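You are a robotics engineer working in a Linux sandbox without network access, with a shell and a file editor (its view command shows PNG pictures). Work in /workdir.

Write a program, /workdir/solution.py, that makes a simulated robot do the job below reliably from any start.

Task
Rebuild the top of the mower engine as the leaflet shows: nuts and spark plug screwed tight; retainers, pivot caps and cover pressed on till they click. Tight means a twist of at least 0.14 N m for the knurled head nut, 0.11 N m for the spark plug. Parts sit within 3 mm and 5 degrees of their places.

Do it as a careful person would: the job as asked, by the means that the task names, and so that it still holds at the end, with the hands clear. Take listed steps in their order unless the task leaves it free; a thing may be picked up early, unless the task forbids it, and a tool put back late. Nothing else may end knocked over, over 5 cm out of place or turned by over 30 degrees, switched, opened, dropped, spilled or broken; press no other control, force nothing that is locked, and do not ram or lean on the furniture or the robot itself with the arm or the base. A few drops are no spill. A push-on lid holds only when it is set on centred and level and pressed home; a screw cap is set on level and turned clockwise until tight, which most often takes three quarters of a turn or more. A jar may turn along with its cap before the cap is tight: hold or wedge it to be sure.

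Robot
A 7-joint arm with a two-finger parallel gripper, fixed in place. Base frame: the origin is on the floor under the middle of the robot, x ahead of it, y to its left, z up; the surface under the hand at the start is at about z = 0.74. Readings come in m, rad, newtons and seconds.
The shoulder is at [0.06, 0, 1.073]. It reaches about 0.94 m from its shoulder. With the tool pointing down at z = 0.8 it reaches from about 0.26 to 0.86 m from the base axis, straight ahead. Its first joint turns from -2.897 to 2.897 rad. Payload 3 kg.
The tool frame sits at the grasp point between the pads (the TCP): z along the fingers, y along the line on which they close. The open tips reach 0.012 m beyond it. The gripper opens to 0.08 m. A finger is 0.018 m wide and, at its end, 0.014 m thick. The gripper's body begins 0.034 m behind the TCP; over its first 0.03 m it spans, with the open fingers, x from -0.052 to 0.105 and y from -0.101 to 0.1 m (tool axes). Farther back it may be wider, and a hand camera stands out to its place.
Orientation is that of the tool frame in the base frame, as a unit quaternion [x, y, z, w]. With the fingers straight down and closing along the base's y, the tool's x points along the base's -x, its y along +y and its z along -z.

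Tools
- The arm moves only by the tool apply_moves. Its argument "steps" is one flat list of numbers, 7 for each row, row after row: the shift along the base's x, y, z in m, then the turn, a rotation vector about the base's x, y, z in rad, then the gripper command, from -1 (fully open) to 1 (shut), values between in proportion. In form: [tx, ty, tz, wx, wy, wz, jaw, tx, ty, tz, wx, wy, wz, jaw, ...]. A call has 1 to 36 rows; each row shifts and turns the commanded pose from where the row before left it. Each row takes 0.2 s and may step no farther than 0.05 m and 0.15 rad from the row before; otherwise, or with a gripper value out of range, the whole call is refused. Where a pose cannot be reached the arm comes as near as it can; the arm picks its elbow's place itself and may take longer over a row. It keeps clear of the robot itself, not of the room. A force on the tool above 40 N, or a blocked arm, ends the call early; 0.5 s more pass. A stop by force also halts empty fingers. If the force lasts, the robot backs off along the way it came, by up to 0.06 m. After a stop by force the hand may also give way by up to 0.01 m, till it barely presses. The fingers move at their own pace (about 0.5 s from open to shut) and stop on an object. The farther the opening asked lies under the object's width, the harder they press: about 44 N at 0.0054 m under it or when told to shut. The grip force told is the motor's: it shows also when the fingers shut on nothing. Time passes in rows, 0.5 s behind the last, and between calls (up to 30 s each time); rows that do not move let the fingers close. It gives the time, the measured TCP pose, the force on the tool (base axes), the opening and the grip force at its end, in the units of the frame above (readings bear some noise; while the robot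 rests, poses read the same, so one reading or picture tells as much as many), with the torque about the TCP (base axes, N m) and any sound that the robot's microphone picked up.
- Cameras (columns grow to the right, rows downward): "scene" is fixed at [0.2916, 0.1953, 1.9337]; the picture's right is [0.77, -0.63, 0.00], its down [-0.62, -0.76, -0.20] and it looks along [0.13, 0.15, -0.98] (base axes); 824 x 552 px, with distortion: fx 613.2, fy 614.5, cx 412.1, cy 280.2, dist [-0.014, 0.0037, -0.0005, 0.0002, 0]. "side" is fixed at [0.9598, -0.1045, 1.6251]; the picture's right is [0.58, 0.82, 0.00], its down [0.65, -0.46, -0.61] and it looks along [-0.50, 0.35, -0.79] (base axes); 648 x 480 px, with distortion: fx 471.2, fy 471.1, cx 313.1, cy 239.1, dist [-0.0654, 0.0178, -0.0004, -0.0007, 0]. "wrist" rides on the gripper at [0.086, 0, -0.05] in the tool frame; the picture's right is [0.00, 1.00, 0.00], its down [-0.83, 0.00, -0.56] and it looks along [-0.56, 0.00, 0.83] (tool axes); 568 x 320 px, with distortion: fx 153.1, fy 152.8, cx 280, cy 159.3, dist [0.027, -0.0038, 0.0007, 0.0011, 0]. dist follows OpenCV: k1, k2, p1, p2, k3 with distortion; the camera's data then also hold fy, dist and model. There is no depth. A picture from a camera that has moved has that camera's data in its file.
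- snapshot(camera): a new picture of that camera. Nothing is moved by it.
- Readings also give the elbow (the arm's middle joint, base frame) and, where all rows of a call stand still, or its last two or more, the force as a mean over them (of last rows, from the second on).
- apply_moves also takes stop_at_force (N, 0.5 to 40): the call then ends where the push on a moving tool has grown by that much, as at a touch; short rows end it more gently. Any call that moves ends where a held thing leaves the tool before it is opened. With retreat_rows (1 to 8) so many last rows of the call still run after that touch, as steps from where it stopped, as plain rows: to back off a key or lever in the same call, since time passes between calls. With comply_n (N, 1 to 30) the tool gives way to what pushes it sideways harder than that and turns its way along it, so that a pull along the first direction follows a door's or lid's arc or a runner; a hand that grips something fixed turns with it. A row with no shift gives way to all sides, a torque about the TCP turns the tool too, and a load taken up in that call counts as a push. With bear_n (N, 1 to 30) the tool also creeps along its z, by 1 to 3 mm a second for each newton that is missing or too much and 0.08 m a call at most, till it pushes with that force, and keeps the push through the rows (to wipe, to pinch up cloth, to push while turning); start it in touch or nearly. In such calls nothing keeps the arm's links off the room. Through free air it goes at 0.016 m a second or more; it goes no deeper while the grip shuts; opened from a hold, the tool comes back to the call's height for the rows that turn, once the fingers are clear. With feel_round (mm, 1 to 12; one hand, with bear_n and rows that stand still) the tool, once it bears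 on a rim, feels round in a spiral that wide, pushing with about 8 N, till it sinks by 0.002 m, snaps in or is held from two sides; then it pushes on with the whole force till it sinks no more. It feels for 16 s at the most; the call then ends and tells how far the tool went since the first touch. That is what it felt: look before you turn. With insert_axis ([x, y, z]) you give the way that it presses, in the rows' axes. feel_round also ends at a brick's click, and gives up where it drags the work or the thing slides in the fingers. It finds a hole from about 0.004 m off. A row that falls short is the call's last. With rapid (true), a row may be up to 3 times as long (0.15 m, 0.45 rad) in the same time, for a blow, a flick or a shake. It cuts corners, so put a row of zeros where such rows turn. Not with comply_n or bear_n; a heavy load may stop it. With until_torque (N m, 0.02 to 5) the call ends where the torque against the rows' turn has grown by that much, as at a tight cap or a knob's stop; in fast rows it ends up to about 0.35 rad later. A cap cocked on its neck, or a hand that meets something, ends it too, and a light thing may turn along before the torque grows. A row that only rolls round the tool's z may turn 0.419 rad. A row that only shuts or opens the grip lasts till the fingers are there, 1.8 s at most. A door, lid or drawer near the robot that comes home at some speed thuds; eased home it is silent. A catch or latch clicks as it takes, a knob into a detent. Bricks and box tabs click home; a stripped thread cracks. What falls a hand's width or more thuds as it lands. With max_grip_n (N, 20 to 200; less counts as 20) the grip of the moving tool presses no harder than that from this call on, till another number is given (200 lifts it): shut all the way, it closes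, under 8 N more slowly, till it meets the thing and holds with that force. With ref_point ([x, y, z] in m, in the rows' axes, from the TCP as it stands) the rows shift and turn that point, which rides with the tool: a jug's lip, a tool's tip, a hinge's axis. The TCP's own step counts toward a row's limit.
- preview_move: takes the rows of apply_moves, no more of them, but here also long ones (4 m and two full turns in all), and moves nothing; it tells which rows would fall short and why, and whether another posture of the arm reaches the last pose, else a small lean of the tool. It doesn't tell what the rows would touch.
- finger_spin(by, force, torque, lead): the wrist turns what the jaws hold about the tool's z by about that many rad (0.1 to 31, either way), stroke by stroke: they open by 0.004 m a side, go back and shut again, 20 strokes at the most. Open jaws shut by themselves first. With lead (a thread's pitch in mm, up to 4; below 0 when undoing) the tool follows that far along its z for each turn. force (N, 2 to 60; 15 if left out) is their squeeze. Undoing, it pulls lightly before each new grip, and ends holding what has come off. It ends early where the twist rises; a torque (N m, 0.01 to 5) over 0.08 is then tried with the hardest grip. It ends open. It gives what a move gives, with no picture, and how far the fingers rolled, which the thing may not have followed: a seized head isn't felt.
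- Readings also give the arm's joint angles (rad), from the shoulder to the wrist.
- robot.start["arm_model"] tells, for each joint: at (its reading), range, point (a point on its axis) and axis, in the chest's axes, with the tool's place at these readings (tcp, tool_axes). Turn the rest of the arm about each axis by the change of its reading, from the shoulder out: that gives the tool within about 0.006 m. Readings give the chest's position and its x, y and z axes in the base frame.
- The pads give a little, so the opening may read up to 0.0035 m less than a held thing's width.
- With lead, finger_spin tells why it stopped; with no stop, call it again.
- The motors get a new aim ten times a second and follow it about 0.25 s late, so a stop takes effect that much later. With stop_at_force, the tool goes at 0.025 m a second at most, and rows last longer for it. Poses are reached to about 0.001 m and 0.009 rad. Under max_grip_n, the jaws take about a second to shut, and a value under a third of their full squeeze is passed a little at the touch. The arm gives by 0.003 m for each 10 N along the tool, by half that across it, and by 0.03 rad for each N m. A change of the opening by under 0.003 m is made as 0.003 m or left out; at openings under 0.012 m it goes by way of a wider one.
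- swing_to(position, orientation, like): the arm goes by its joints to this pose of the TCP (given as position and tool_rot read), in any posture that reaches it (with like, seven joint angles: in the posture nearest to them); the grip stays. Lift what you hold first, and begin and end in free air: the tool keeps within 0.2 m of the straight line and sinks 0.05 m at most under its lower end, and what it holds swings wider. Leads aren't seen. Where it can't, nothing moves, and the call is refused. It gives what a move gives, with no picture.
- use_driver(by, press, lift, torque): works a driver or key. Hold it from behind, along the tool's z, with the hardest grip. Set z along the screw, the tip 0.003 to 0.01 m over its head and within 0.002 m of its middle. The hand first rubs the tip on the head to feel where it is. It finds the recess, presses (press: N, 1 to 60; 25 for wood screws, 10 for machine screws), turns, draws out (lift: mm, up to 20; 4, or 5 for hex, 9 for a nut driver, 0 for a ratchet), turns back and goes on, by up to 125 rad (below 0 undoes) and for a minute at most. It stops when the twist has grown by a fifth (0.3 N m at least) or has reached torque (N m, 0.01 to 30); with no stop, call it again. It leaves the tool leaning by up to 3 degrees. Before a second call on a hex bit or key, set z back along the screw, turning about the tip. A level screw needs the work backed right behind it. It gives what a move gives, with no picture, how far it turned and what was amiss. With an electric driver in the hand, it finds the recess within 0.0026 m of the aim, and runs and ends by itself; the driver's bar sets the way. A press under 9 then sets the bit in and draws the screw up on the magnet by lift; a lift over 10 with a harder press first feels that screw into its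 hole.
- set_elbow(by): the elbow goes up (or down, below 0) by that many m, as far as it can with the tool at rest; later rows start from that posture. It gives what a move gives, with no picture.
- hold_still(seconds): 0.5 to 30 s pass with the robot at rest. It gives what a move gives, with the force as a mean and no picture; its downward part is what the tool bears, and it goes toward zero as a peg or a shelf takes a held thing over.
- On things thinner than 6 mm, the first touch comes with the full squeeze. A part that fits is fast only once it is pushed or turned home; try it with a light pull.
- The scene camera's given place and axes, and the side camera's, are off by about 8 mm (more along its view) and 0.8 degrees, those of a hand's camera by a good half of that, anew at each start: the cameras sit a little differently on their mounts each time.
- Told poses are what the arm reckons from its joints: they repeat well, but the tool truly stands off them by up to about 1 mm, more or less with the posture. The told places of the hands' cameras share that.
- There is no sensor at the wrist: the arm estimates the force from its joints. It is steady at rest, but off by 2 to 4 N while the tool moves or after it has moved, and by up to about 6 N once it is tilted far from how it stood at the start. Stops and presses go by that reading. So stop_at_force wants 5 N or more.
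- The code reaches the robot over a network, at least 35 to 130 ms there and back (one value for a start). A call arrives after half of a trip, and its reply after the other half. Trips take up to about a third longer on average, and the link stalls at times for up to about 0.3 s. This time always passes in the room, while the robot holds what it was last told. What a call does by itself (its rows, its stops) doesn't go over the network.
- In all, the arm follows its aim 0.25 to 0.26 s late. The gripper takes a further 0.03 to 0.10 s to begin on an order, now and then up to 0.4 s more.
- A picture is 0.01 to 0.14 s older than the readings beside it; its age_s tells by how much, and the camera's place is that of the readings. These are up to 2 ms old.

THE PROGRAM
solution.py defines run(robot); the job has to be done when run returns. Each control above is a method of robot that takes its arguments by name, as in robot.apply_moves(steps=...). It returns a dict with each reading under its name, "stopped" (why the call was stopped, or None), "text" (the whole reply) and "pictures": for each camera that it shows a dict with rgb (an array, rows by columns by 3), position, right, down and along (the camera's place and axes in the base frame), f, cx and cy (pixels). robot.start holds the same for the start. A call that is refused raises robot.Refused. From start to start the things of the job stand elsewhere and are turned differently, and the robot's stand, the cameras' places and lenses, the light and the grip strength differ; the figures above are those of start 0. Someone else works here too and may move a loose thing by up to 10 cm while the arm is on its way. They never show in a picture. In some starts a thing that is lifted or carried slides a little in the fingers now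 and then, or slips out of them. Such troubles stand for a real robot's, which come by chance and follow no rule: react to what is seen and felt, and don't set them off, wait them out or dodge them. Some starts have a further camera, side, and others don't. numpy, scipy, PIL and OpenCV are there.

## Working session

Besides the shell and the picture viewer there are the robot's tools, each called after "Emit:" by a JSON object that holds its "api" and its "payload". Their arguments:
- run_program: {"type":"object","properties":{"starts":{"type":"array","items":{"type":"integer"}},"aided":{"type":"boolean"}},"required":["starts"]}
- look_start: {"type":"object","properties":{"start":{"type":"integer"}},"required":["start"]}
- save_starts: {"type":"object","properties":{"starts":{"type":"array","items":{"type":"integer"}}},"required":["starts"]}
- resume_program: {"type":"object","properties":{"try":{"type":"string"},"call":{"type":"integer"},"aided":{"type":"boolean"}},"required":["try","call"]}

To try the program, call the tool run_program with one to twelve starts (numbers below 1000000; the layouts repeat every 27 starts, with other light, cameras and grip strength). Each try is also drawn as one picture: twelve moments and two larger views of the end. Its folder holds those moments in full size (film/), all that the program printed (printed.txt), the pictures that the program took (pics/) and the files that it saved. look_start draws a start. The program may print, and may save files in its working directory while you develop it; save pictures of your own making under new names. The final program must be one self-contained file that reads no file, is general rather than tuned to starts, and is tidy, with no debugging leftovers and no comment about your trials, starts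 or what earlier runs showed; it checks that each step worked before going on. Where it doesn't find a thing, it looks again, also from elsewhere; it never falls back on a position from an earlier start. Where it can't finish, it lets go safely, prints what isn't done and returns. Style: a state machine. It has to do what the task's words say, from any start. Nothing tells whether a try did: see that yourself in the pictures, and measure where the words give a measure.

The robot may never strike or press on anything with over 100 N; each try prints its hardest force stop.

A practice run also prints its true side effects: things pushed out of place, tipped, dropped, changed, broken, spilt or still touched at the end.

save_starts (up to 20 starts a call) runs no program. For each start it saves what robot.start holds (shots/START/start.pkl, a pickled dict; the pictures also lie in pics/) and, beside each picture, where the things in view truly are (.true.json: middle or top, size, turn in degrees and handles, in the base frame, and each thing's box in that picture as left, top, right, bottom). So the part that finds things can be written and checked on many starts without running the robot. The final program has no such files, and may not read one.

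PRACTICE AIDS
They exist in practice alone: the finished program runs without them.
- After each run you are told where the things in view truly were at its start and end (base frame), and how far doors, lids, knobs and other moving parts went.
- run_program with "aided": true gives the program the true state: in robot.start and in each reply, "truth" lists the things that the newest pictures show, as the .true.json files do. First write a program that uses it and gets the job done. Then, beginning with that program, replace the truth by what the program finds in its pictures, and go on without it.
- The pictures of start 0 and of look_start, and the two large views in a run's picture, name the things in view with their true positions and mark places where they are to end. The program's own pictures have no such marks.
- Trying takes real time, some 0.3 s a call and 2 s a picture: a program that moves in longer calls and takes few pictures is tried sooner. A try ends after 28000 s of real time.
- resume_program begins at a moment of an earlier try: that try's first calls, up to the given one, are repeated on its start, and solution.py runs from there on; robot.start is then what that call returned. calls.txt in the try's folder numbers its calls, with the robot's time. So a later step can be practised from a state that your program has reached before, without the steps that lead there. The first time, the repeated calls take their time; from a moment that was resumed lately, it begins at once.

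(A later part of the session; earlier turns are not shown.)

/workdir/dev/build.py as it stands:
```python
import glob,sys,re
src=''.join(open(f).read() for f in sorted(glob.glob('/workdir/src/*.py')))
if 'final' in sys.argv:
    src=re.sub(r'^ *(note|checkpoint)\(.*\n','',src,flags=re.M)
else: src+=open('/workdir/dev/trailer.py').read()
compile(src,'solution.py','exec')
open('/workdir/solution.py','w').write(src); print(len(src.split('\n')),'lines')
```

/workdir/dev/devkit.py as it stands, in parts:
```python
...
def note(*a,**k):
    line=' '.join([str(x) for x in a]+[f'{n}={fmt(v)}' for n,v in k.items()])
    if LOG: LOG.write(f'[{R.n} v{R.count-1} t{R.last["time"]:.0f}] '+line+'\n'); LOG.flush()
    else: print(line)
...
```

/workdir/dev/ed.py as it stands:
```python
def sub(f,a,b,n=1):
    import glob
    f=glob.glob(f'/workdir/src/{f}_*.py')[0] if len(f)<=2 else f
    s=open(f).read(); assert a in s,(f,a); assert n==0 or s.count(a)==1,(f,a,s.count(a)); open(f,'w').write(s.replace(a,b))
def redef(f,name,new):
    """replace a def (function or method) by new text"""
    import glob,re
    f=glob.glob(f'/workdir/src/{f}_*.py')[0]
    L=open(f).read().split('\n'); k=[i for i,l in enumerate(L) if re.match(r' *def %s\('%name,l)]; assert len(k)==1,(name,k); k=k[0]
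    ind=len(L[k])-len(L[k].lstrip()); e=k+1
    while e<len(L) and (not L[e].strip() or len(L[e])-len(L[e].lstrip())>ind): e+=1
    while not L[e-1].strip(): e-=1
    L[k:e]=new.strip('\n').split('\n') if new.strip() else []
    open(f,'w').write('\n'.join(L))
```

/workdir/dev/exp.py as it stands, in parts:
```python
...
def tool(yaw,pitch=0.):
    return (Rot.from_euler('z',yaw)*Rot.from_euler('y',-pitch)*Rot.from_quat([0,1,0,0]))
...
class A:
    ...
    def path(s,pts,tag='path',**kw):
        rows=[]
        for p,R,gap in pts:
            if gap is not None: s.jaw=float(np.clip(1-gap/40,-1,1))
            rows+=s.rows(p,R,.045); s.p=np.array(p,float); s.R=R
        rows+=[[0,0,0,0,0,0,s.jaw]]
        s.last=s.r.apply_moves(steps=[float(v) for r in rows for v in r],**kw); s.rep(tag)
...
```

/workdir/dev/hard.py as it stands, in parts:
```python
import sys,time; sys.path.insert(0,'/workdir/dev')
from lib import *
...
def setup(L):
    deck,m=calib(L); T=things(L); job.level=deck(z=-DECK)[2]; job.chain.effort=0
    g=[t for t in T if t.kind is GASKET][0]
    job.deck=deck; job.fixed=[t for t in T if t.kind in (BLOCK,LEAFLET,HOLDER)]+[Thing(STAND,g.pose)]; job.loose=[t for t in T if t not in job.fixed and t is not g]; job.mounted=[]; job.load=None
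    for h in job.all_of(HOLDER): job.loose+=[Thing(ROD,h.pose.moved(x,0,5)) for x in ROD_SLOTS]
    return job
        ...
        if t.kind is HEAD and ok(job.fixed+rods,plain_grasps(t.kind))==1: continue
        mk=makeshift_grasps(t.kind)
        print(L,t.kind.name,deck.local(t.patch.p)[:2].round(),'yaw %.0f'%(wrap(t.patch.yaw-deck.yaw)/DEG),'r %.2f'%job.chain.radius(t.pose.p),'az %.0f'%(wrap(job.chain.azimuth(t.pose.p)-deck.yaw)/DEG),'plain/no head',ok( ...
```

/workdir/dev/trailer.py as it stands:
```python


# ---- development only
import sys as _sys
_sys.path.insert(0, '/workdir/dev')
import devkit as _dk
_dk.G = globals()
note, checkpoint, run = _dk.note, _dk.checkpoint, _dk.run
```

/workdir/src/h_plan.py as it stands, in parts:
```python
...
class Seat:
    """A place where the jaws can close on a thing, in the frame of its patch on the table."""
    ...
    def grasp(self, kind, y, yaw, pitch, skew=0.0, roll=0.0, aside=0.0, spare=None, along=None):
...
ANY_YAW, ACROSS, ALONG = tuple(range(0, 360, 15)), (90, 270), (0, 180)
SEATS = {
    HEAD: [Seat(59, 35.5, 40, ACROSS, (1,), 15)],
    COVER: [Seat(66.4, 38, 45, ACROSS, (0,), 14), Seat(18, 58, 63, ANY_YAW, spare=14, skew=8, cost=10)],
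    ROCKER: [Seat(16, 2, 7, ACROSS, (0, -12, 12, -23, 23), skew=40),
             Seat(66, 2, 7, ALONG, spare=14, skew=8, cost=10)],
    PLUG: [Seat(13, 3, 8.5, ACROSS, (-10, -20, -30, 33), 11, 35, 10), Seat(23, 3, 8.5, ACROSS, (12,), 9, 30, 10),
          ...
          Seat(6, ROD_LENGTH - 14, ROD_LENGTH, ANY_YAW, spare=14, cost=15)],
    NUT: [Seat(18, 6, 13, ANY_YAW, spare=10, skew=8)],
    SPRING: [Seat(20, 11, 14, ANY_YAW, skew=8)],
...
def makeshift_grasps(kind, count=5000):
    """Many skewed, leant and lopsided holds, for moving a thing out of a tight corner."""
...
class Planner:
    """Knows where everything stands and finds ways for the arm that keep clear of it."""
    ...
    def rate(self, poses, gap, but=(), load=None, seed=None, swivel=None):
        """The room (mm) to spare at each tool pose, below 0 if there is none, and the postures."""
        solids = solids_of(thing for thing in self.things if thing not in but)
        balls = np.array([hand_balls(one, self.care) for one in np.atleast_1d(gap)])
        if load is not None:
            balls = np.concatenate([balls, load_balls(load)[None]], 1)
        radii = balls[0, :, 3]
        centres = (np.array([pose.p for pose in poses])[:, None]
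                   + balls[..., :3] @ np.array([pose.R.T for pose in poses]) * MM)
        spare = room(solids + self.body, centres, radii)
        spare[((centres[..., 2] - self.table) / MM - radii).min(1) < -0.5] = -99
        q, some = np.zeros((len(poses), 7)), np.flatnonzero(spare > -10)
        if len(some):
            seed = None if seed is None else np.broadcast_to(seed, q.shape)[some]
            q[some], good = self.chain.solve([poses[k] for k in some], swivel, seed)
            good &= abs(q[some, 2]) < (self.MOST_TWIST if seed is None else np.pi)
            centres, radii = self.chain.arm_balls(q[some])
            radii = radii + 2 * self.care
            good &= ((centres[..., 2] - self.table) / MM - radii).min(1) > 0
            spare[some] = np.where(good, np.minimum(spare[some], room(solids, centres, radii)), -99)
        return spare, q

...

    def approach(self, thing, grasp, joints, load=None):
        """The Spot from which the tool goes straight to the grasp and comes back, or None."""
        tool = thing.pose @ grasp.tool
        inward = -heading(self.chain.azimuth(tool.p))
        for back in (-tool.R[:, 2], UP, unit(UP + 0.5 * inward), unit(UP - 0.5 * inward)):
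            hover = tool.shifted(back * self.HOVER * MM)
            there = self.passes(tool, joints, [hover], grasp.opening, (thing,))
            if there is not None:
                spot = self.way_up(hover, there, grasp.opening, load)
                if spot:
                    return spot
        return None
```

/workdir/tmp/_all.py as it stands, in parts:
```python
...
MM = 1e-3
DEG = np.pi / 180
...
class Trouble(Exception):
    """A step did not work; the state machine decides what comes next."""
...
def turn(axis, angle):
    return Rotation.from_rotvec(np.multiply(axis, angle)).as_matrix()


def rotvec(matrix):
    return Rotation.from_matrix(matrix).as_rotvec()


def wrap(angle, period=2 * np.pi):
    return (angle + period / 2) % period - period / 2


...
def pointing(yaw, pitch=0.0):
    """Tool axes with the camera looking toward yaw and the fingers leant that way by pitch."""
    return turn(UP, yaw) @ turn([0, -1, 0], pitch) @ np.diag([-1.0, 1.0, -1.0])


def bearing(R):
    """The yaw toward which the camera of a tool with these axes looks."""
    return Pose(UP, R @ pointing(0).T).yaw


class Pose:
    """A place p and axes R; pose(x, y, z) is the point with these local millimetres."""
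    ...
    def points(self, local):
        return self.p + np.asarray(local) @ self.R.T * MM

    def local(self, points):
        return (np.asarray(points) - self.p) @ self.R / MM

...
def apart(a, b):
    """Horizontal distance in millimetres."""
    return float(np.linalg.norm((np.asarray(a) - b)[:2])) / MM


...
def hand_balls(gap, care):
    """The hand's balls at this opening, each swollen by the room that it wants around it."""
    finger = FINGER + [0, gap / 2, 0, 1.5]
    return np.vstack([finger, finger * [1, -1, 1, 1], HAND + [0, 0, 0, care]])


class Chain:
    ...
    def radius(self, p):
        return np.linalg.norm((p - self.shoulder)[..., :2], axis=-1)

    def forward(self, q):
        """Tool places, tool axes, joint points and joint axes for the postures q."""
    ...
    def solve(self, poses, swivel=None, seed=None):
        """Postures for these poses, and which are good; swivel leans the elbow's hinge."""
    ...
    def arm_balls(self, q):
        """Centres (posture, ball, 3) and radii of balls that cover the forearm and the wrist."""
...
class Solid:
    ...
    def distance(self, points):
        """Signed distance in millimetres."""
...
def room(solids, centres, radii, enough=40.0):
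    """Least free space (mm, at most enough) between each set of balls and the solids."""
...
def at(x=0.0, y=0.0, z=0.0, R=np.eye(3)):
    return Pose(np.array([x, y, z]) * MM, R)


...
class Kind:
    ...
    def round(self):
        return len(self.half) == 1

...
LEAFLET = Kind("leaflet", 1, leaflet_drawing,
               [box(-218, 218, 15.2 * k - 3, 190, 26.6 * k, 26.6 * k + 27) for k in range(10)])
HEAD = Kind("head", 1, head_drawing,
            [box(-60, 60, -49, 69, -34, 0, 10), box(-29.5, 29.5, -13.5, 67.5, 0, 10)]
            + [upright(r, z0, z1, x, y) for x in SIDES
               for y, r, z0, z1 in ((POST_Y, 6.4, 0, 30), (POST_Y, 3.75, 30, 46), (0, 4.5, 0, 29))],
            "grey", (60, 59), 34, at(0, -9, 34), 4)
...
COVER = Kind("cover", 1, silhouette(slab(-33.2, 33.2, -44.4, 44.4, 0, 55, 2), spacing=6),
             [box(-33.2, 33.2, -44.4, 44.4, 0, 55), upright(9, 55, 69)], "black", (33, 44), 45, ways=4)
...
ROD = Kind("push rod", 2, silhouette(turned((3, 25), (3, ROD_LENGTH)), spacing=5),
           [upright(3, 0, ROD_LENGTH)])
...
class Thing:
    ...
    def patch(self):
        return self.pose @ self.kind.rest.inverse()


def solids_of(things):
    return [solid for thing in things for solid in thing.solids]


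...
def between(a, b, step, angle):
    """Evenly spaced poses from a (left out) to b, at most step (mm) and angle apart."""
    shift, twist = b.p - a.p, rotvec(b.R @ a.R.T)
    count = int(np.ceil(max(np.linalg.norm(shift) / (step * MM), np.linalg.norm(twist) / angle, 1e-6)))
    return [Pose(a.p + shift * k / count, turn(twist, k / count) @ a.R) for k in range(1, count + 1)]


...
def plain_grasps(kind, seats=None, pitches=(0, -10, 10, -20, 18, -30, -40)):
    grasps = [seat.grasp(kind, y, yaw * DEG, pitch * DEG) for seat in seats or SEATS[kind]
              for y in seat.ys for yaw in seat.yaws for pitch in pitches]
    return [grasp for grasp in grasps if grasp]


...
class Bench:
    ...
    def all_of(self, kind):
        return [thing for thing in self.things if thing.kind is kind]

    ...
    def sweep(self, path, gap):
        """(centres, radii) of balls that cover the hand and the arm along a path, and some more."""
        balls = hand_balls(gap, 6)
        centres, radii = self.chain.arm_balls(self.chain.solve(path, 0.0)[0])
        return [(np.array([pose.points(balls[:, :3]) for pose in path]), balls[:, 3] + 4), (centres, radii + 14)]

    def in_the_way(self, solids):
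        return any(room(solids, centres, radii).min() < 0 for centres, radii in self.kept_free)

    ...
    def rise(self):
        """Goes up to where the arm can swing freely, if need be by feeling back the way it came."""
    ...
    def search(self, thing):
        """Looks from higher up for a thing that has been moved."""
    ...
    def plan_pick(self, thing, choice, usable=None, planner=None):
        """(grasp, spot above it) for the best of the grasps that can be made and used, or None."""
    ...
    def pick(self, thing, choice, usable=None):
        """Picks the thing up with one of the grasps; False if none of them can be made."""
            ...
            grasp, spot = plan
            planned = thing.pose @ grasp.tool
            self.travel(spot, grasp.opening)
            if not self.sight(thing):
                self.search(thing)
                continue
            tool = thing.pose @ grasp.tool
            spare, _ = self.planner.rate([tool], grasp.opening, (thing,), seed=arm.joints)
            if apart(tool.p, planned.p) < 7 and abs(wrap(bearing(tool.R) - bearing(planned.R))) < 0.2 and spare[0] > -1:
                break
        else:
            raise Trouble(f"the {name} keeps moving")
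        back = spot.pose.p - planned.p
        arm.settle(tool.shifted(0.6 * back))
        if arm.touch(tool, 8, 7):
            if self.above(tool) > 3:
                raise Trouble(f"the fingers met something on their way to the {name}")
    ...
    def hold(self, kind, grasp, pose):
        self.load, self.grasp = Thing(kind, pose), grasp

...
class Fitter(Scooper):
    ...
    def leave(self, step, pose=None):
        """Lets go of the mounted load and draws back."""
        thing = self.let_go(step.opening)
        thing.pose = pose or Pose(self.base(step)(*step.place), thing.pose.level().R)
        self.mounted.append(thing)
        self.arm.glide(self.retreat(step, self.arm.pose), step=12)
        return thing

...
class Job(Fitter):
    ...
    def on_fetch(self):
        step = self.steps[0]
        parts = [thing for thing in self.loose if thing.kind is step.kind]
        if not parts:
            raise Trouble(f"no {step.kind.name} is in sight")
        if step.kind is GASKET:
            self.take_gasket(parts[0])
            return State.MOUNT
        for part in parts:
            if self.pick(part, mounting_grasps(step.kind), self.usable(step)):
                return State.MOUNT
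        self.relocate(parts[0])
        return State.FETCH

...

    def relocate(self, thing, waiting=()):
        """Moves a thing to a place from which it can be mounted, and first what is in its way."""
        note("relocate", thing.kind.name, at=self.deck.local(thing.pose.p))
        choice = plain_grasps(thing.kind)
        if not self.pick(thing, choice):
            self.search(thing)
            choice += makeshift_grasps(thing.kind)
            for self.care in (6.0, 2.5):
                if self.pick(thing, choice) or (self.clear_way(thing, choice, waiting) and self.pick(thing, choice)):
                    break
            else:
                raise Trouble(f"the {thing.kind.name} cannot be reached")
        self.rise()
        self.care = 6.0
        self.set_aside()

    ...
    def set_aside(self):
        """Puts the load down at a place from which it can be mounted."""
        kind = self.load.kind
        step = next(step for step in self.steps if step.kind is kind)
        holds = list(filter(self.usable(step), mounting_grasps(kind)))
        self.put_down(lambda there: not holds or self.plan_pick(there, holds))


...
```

View /workdir/tmp/a.png

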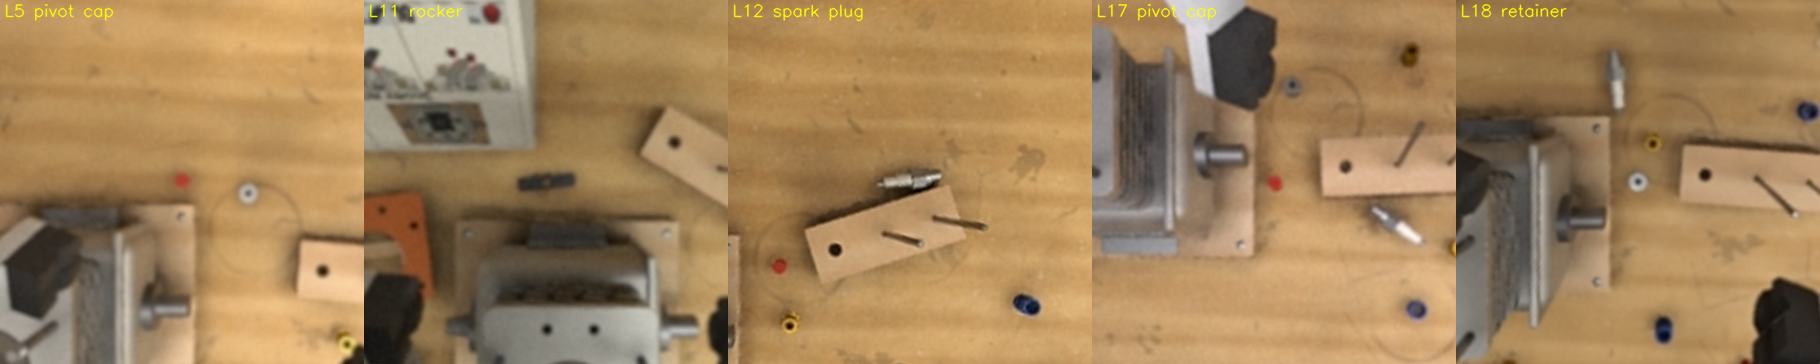

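```bash
cd /workdir; cat > tmp/e4.py <<'E'
import sys; sys.path.insert(0,'/workdir/dev')
from ed import *
redef('h','makeshift_grasps','''
def makeshift_grasp(kind, genes):
    """A skewed, leant and lopsided hold from nine numbers between 0 and 1; None if it is no hold."""
    seat = SEATS[kind][int(genes[0] * len(SEATS[kind]))]
    pitch, skew, roll, aside, spare, along = 2 * genes[3:9] - 1
    spare = 5.5 + abs(spare) * (seat.spare - 5.5)
    yaw = 360 * genes[2] if kind.round else seat.yaws[int(genes[2] * len(seat.yaws))]
    return seat.grasp(kind, seat.ys[int(genes[1] * len(seat.ys))], yaw * DEG, (40 * pitch - 12) * DEG,
                      skew * seat.skew * DEG, roll * 16 * DEG * (kind not in (HEAD, COVER)),
                      aside * (spare / 2 - 1.5), spare, 4 * along)
''')
sub('h','''            q[some], good = self.chain.solve([poses[k] for k in some], swivel, seed)
''','''            swivel = None if swivel is None else np.broadcast_to(swivel, len(q))[some]
            q[some], good = self.chain.solve([poses[k] for k in some], swivel, seed)
''')
sub('h','''    def approach(''','''    def makeshift_grasps(self, thing):
        """Holds for a thing in a tight corner, bred from random ones for the room that they leave."""
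        dice, bred = np.random.default_rng(0), []
        brood = dice.random((3000, 10))
        for spread in (0.12, 0.1, 0.07, 0.05, 0.04, 0.03, 0.02, 0):
            grasps = [makeshift_grasp(thing.kind, genes) for genes in brood]
            brood, grasps = brood[[bool(grasp) for grasp in grasps]], list(filter(None, grasps))
            swivels = np.take(self.SWIVELS, np.int32(brood[:, 9] * len(self.SWIVELS)))
            spare, q = self.rate([thing.pose @ grasp.tool for grasp in grasps],
                                 [grasp.opening for grasp in grasps], (thing,), swivel=swivels)
            merit = np.minimum(spare, 5) - [0.03 * grasp.cost for grasp in grasps] - 10 * np.maximum(0.8 - q[:, 3], 0)
            best = np.argsort(-merit)[:40]
            bred += [grasps[k] for k in best if spare[k] >= 0]
            brood = np.clip(brood[np.tile(best, 12)] + spread * dice.normal(size=(480, 10)), 0, 0.999)
            note("bred", thing.kind.name, spare=spare[best[0]], q4=q[best[0], 3], swivel=swivels[best[0]], n=len(bred)) if not spread else None
        return bred

    def approach(''')
sub('h','Seat(66, 2, 7, ALONG, spare=14, skew=8, cost=10)','Seat(66, 2, 7, ALONG, spare=14, skew=14, cost=10)')
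sub('h',', skew=8)],','),'.replace('),',')],'),0)
E
python tmp/e4.py; grep -n "Seat(" src/h_plan.py; cat > tmp/h3.py <<'E'
import sys,time; sys.path.insert(0,'/workdir/dev')
from hard import *
for L,name,xy in [((5,'pivot cap',(105,132)),(11,'rocker',(-22,149)),(12,'spark plug',(307,165)),(5,'retainer',(178,120))),((17,'pivot cap',(141,0)),(18,'retainer',(150,35)),(18,'pivot cap',(435,126)),(5,'spark plug',(-26,-100)),(25,'pivot cap',(155,-22)))][int(sys.argv[1])]:
    job=setup(L); deck=job.deck
    t=min([t for t in job.loose if t.kind.name==name],key=lambda t:apart(t.patch.p,deck(*xy)))
    things_=job.fixed+job.all_of(ROD)
    for care in (6,2.5):
        pl=Planner(job.chain,job.level,things_,care); job.chain.effort=0; t0=time.time()
        mk=pl.makeshift_grasps(t); t1=time.time()
        plan=mk and job.plan_pick(t,mk,planner=pl)
        print('L',L,name,care,'plan',bool(plan),'%.0f+%.0fs'%(t1-t0,time.time()-t1),flush=True)
        if plan:
            g=plan[0]; P=t.pose@g.tool; print('    bearing %.0f'%(wrap(bearing(P.R)-deck.yaw)/DEG),'z',(deck.R.T@P.R[:,2]).round(2),'opening %.1f'%g.opening,'cost %.0f'%g.cost,'turn',(rotvec(g.tool.R.T@g.held.R)/DEG).round(),'tcp z %.1f'%((P.p[2]-job.level)/MM),plan[1].joints.round(1)); break
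E
(python tmp/h3.py 0 > tmp/h1.txt & python tmp/h3.py 1 > tmp/h2.txt; wait); cat tmp/h1.txt tmp/h2.txt
```

```text
43:    HEAD: [Seat(59, 35.5, 40, ACROSS, (1,), 15)],
44:    COVER: [Seat(66.4, 38, 45, ACROSS, (0,), 14), Seat(18, 58, 63, ANY_YAW, spare=14, skew=8, cost=10)],
45:    ROCKER: [Seat(16, 2, 7, ACROSS, (0, -12, 12, -23, 23), skew=40),
46:             Seat(66, 2, 7, ALONG, spare=14, skew=14, cost=10)],
47:    PLUG: [Seat(13, 3, 8.5, ACROSS, (-10, -20, -30, 33), 11, 35, 10), Seat(23, 3, 8.5, ACROSS, (12,), 9, 30, 10),
48:           Seat(70, 3, 8.5, ALONG, spare=10, cost=30)],
49:    ROD: [Seat(6, ROD_LENGTH - 14, ROD_LENGTH, ACROSS, spare=14),
50:          Seat(6, ROD_LENGTH - 14, ROD_LENGTH, ANY_YAW, spare=14, cost=15)],
51:    NUT: [Seat(18, 6, 13, ANY_YAW, spare=10)],
52:    SPRING: [Seat(20, 11, 14, ANY_YAW)],
53:    RETAINER: [Seat(20, 2, 5.8, ANY_YAW)],
54:    CAP: [Seat(14.6, 7.5, 12, ANY_YAW)],
bred pivot cap spare=-3.4 q4=0.72 swivel=0.00 n=0
L 5 pivot cap 6 plan False 2+0s
bred pivot cap spare=1.39 q4=0.69 swivel=-0.45 n=23
L 5 pivot cap 2.5 plan True 2+0s
    bearing -125 z [-0.3   0.05 -0.95] opening 20.8 cost 20 turn [-16.  -0.  -0.] tcp z 21.4 [-0.4  1.2 -0.   0.7  0.3  1.2 -3. ]
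bred rocker spare=-10.0 q4=0.00 swivel=-0.80 n=0
L 11 rocker 6 plan False 1+0s
bred rocker spare=-10.0 q4=0.00 swivel=0.00 n=0
L 11 rocker 2.5 plan False 1+0s
bred spark plug spare=-10.0 q4=0.00 swivel=0.00 n=0
L 12 spark plug 6 plan False 1+0s
bred spark plug spare=-10.0 q4=0.00 swivel=-0.45 n=0
L 12 spark plug 2.5 plan False 1+0s
bred retainer spare=0.17 q4=0.81 swivel=0.80 n=35
L 5 retainer 6 plan True 1+0s
    bearing 147 z [-0.19  0.11 -0.98] opening 28.9 cost 7 turn [ 1. -0.  0.] tcp z 16.0 [-0.4  1.2 -0.   0.8  0.3  1.1 -1.5]
bred pivot cap spare=0.27 q4=2.0 swivel=0.00 n=2
L 17 pivot cap 6 plan True 2+0s
    bearing -33 z [-0.43  0.35 -0.83] opening 22.2 cost 21 turn [4. 0. 0.] tcp z 18.9 [ 0.5  0.6 -0.   2.1  1.2  0.6  0.9]
bred retainer spare=-0.09 q4=1.11 swivel=-0.80 n=0
L 18 retainer 6 plan False 1+0s
bred retainer spare=1.25 q4=1.14 swivel=0.45 n=63
L 18 retainer 2.5 plan True 1+0s
    bearing -139 z [-0.36 -0.3  -0.88] opening 26.2 cost 14 turn [-0.  0.  0.] tcp z 17.0 [-0.4  1.  -0.   1.2  0.2  1.4 -2.8]
bred pivot cap spare=-2.3 q4=0.81 swivel=0.45 n=0
L 18 pivot cap 6 plan False 2+0s
bred pivot cap spare=4.3 q4=0.85 swivel=0.45 n=40
L 18 pivot cap 2.5 plan True 2+0s
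    bearing -117 z [ 0.3   0.64 -0.71] opening 23.5 cost 24 turn [-1.  0. -0.] tcp z 17.5 [-1.   1.3  0.5  1.  -0.6  0.1 -3.2]
bred spark plug spare=5.4 q4=2.2 swivel=0.45 n=264
L 5 spark plug 6 plan True 1+6s
    bearing 92 z [-0.01  0.35 -0.93] opening 75.8 cost 40 turn [-0. -0.  0.] tcp z 16.5 [-1.2  0.7  0.8  2.4 -1.7  0.3  1. ]
bred pivot cap spare=5.3 q4=2.7 swivel=0.80 n=303
L 25 pivot cap 6 plan True 2+0s
    bearing 137 z [-0.33  0.3  -0.89] opening 20.6 cost 14 turn [ 1. -0. -0.] tcp z 17.0 [ 0.4  0.2  0.   2.7  2.3  0.2 -2.7]
```

```bash
cd /workdir; cat > tmp/h4.py <<'E'
import sys,time; sys.path.insert(0,'/workdir/dev')
from hard import *
L,name,xy=11,'rocker',(-22,149)
job=setup(L); deck=job.deck
t=min([t for t in job.loose if t.kind.name==name],key=lambda t:apart(t.patch.p,deck(*xy)))
things_=job.fixed+job.all_of(ROD); S=solids_of(things_)
print(job.chain.radius(t.pose.p),job.all_of(LEAFLET)[0].pose.local(deck(0,0)),wrap(job.all_of(LEAFLET)[0].pose.yaw-deck.yaw)/DEG)
def explain(P,gap,sw):
    q,good=job.chain.solve([P],sw); B=hand_balls(gap,2.5); C=P.points(B[:,:3]); A,r=job.chain.arm_balls(q)
    worst=sorted([(float(round((s.distance(C)-B[:,3]).min(),1)),th.kind.name,i,B[np.argmin(s.distance(C)-B[:,3])].round().tolist()) for th in things_ for i,s in enumerate(th.solids)])[:3]
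    wa=sorted([(float(round((s.distance(A[0])-r-5).min(),1)),th.kind.name,i) for th in things_ for i,s in enumerate(th.solids)])[0]
    print('  bearing %.0f'%(wrap(bearing(P.R)-deck.yaw)/DEG),'at',deck.local(P.p).round(),'z',(deck.R.T@P.R[:,2]).round(2),good,q[0].round(2),worst,wa)
for seatname in ('grasp','touch'):
  dice=np.random.default_rng(0); brood=dice.random((3000,10))
  for spread in (.15,.12,.1,.07,.05,.04,.03,.02,0):
    if seatname=='grasp':
        gr=[makeshift_grasp(t.kind,g) for g in brood]; brood=brood[[bool(g) for g in gr]]; gr=list(filter(None,gr)); poses=[t.pose@g.tool for g in gr]; gaps=[g.opening for g in gr]
    else:
        poses=[Pose(t.pose(0,60*g[0]-30,8),pointing(g[1]*2*np.pi,(80*g[2]-50)*DEG)@turn([1,0,0],(g[3]-.5)*70*DEG))@at(z=-13) for g in brood]; gaps=[0]*len(poses)
    sw=np.take(Planner.SWIVELS,np.int32(brood[:,9]*5))
    balls=np.array([hand_balls(g,2.5) for g in gaps]); C=np.array([p.p for p in poses])[:,None]+balls[...,:3]@np.array([p.R.T for p in poses])*MM
    sp=room(S,C,balls[0,:,3]); job.chain.effort=0
    q,good=job.chain.solve(poses,sw); A,r=job.chain.arm_balls(q); sp=np.minimum(sp,room(S,A,r+5))
    err=np.linalg.norm(job.chain.forward(q)[0]-[p.p for p in poses],axis=1)/MM
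    m=sp-err*2-20*np.maximum(.62-q[:,3],0)
    best=np.argsort(-m)[:40]; keep=[(poses[k],gaps[k],sw[k],m[k]) for k in best[:2]]
    brood=np.clip(brood[np.tile(best,12)]+spread*dice.normal(size=(480,10)),0,.999)
  for P,g,s,mm in keep: print(seatname,round(mm,1),s); explain(P,g,s)
E
python tmp/h4.py
```

```text
0.7941572645699544 [ 248.40430101 -185.93262011  160.        ] 0.3033477805210034
grasp -14.8 -0.45
  bearing -96 at [ -18.  145. -143.] z [-0.06 -0.03 -1.  ] [False] [ 0.89  1.43 -0.47  0.61  0.56  1.22 -3.24] [(-4.5, 'leaflet', 2, [70.0, -8.0, -72.0, 22.0]), (-2.7, 'leaflet', 3, [70.0, -8.0, -72.0, 22.0]), (3.4, 'block', 2, [-52.0, 22.0, -40.0, 2.0])] (-14.5, 'block', 8)
grasp -16.3 -0.45
  bearing -93 at [ -18.  146. -143.] z [-0.04 -0.03 -1.  ] [False] [ 0.86  1.49 -0.47  0.48  0.54  1.27 -3.25] [(-8.8, 'leaflet', 2, [70.0, -8.0, -72.0, 22.0]), (-6.8, 'leaflet', 3, [70.0, -8.0, -72.0, 22.0]), (2.9, 'leaflet', 1, [93.0, 0.0, -61.0, 26.0])] (-13.2, 'block', 8)
touch -5.6 -0.8
  bearing -97 at [ -16.  149. -139.] z [-0.23  0.03 -0.97] [ True] [ 0.99  1.51 -0.93  0.64  1.24  1.32 -3.42] [(4.6, 'block', 2, [-52.0, 22.0, -40.0, 2.0]), (6.6, 'block', 3, [-42.0, 12.0, -80.0, 14.0]), (9.8, 'rod holder', 0, [22.0, 100.0, -35.0, 4.0])] (-5.6, 'block', 9)
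touch -6.1 -0.8
  bearing -104 at [ -15.  149. -139.] z [-0.2   0.02 -0.98] [ True] [ 0.99  1.51 -0.93  0.63  1.21  1.31 -3.27] [(3.6, 'block', 2, [-52.0, 22.0, -40.0, 2.0]), (6.0, 'block', 4, [-14.0, 88.0, -76.0, 18.0]), (6.6, 'block', 3, [-42.0, 12.0, -80.0, 14.0])] (-6.1, 'block', 8)
```

```bash
cd /workdir; cat > tmp/e5.py <<'E'
import sys; sys.path.insert(0,'/workdir/dev')
from ed import *
redef('k','relocate','''
    def relocate(self, thing, waiting=()):
        """Moves a thing to a place from which it can be mounted, and first what is in its way."""
        note("relocate", thing.kind.name, at=self.deck.local(thing.pose.p))
        if not self.pick(thing, plain_grasps(thing.kind)):
            self.search(thing)
            for self.care in (6.0, 2.5):
                if self.pick_cornered(thing, waiting):
                    break
            else:
                raise Trouble(f"the {thing.kind.name} cannot be reached")
        self.rise()
        self.care = 6.0
        self.set_aside()
''')
redef('k','clear_way','''
    def pick_cornered(self, thing, waiting):
        """Picks a thing up by any hold, after moving the loose things that keep the hand from it."""
        choice = plain_grasps(thing.kind)
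        if self.pick(thing, choice + self.planner.makeshift_grasps(thing)):
            return True
        others = [other for other in self.loose if other.kind is not ROD and other not in (thing, *waiting)]
        planner = Planner(self.chain, self.level, [one for one in self.things if one not in others], self.care)
        choice += planner.makeshift_grasps(thing)
        plan = self.plan_pick(thing, choice, planner=planner)
        if plan is None:
            return False
        grasp, spot = plan
        kept_free, care = self.kept_free, self.care
        self.kept_free = kept_free + self.sweep(between(spot.pose, thing.pose @ grasp.tool, 12, 0.1), grasp.opening)
        for other in [other for other in others if self.in_the_way(other.solids)]:
            self.relocate(other, (thing, *waiting))
        self.kept_free, self.care = kept_free, care
        return self.pick(thing, choice)
''')
sub('i','''            if apart(tool.p, planned.p) < 7 and''','''            if apart(tool.p, planned.p) < 7 and''')
E
python tmp/e5.py; python dev/build.py
```

```text
2438 lines
```

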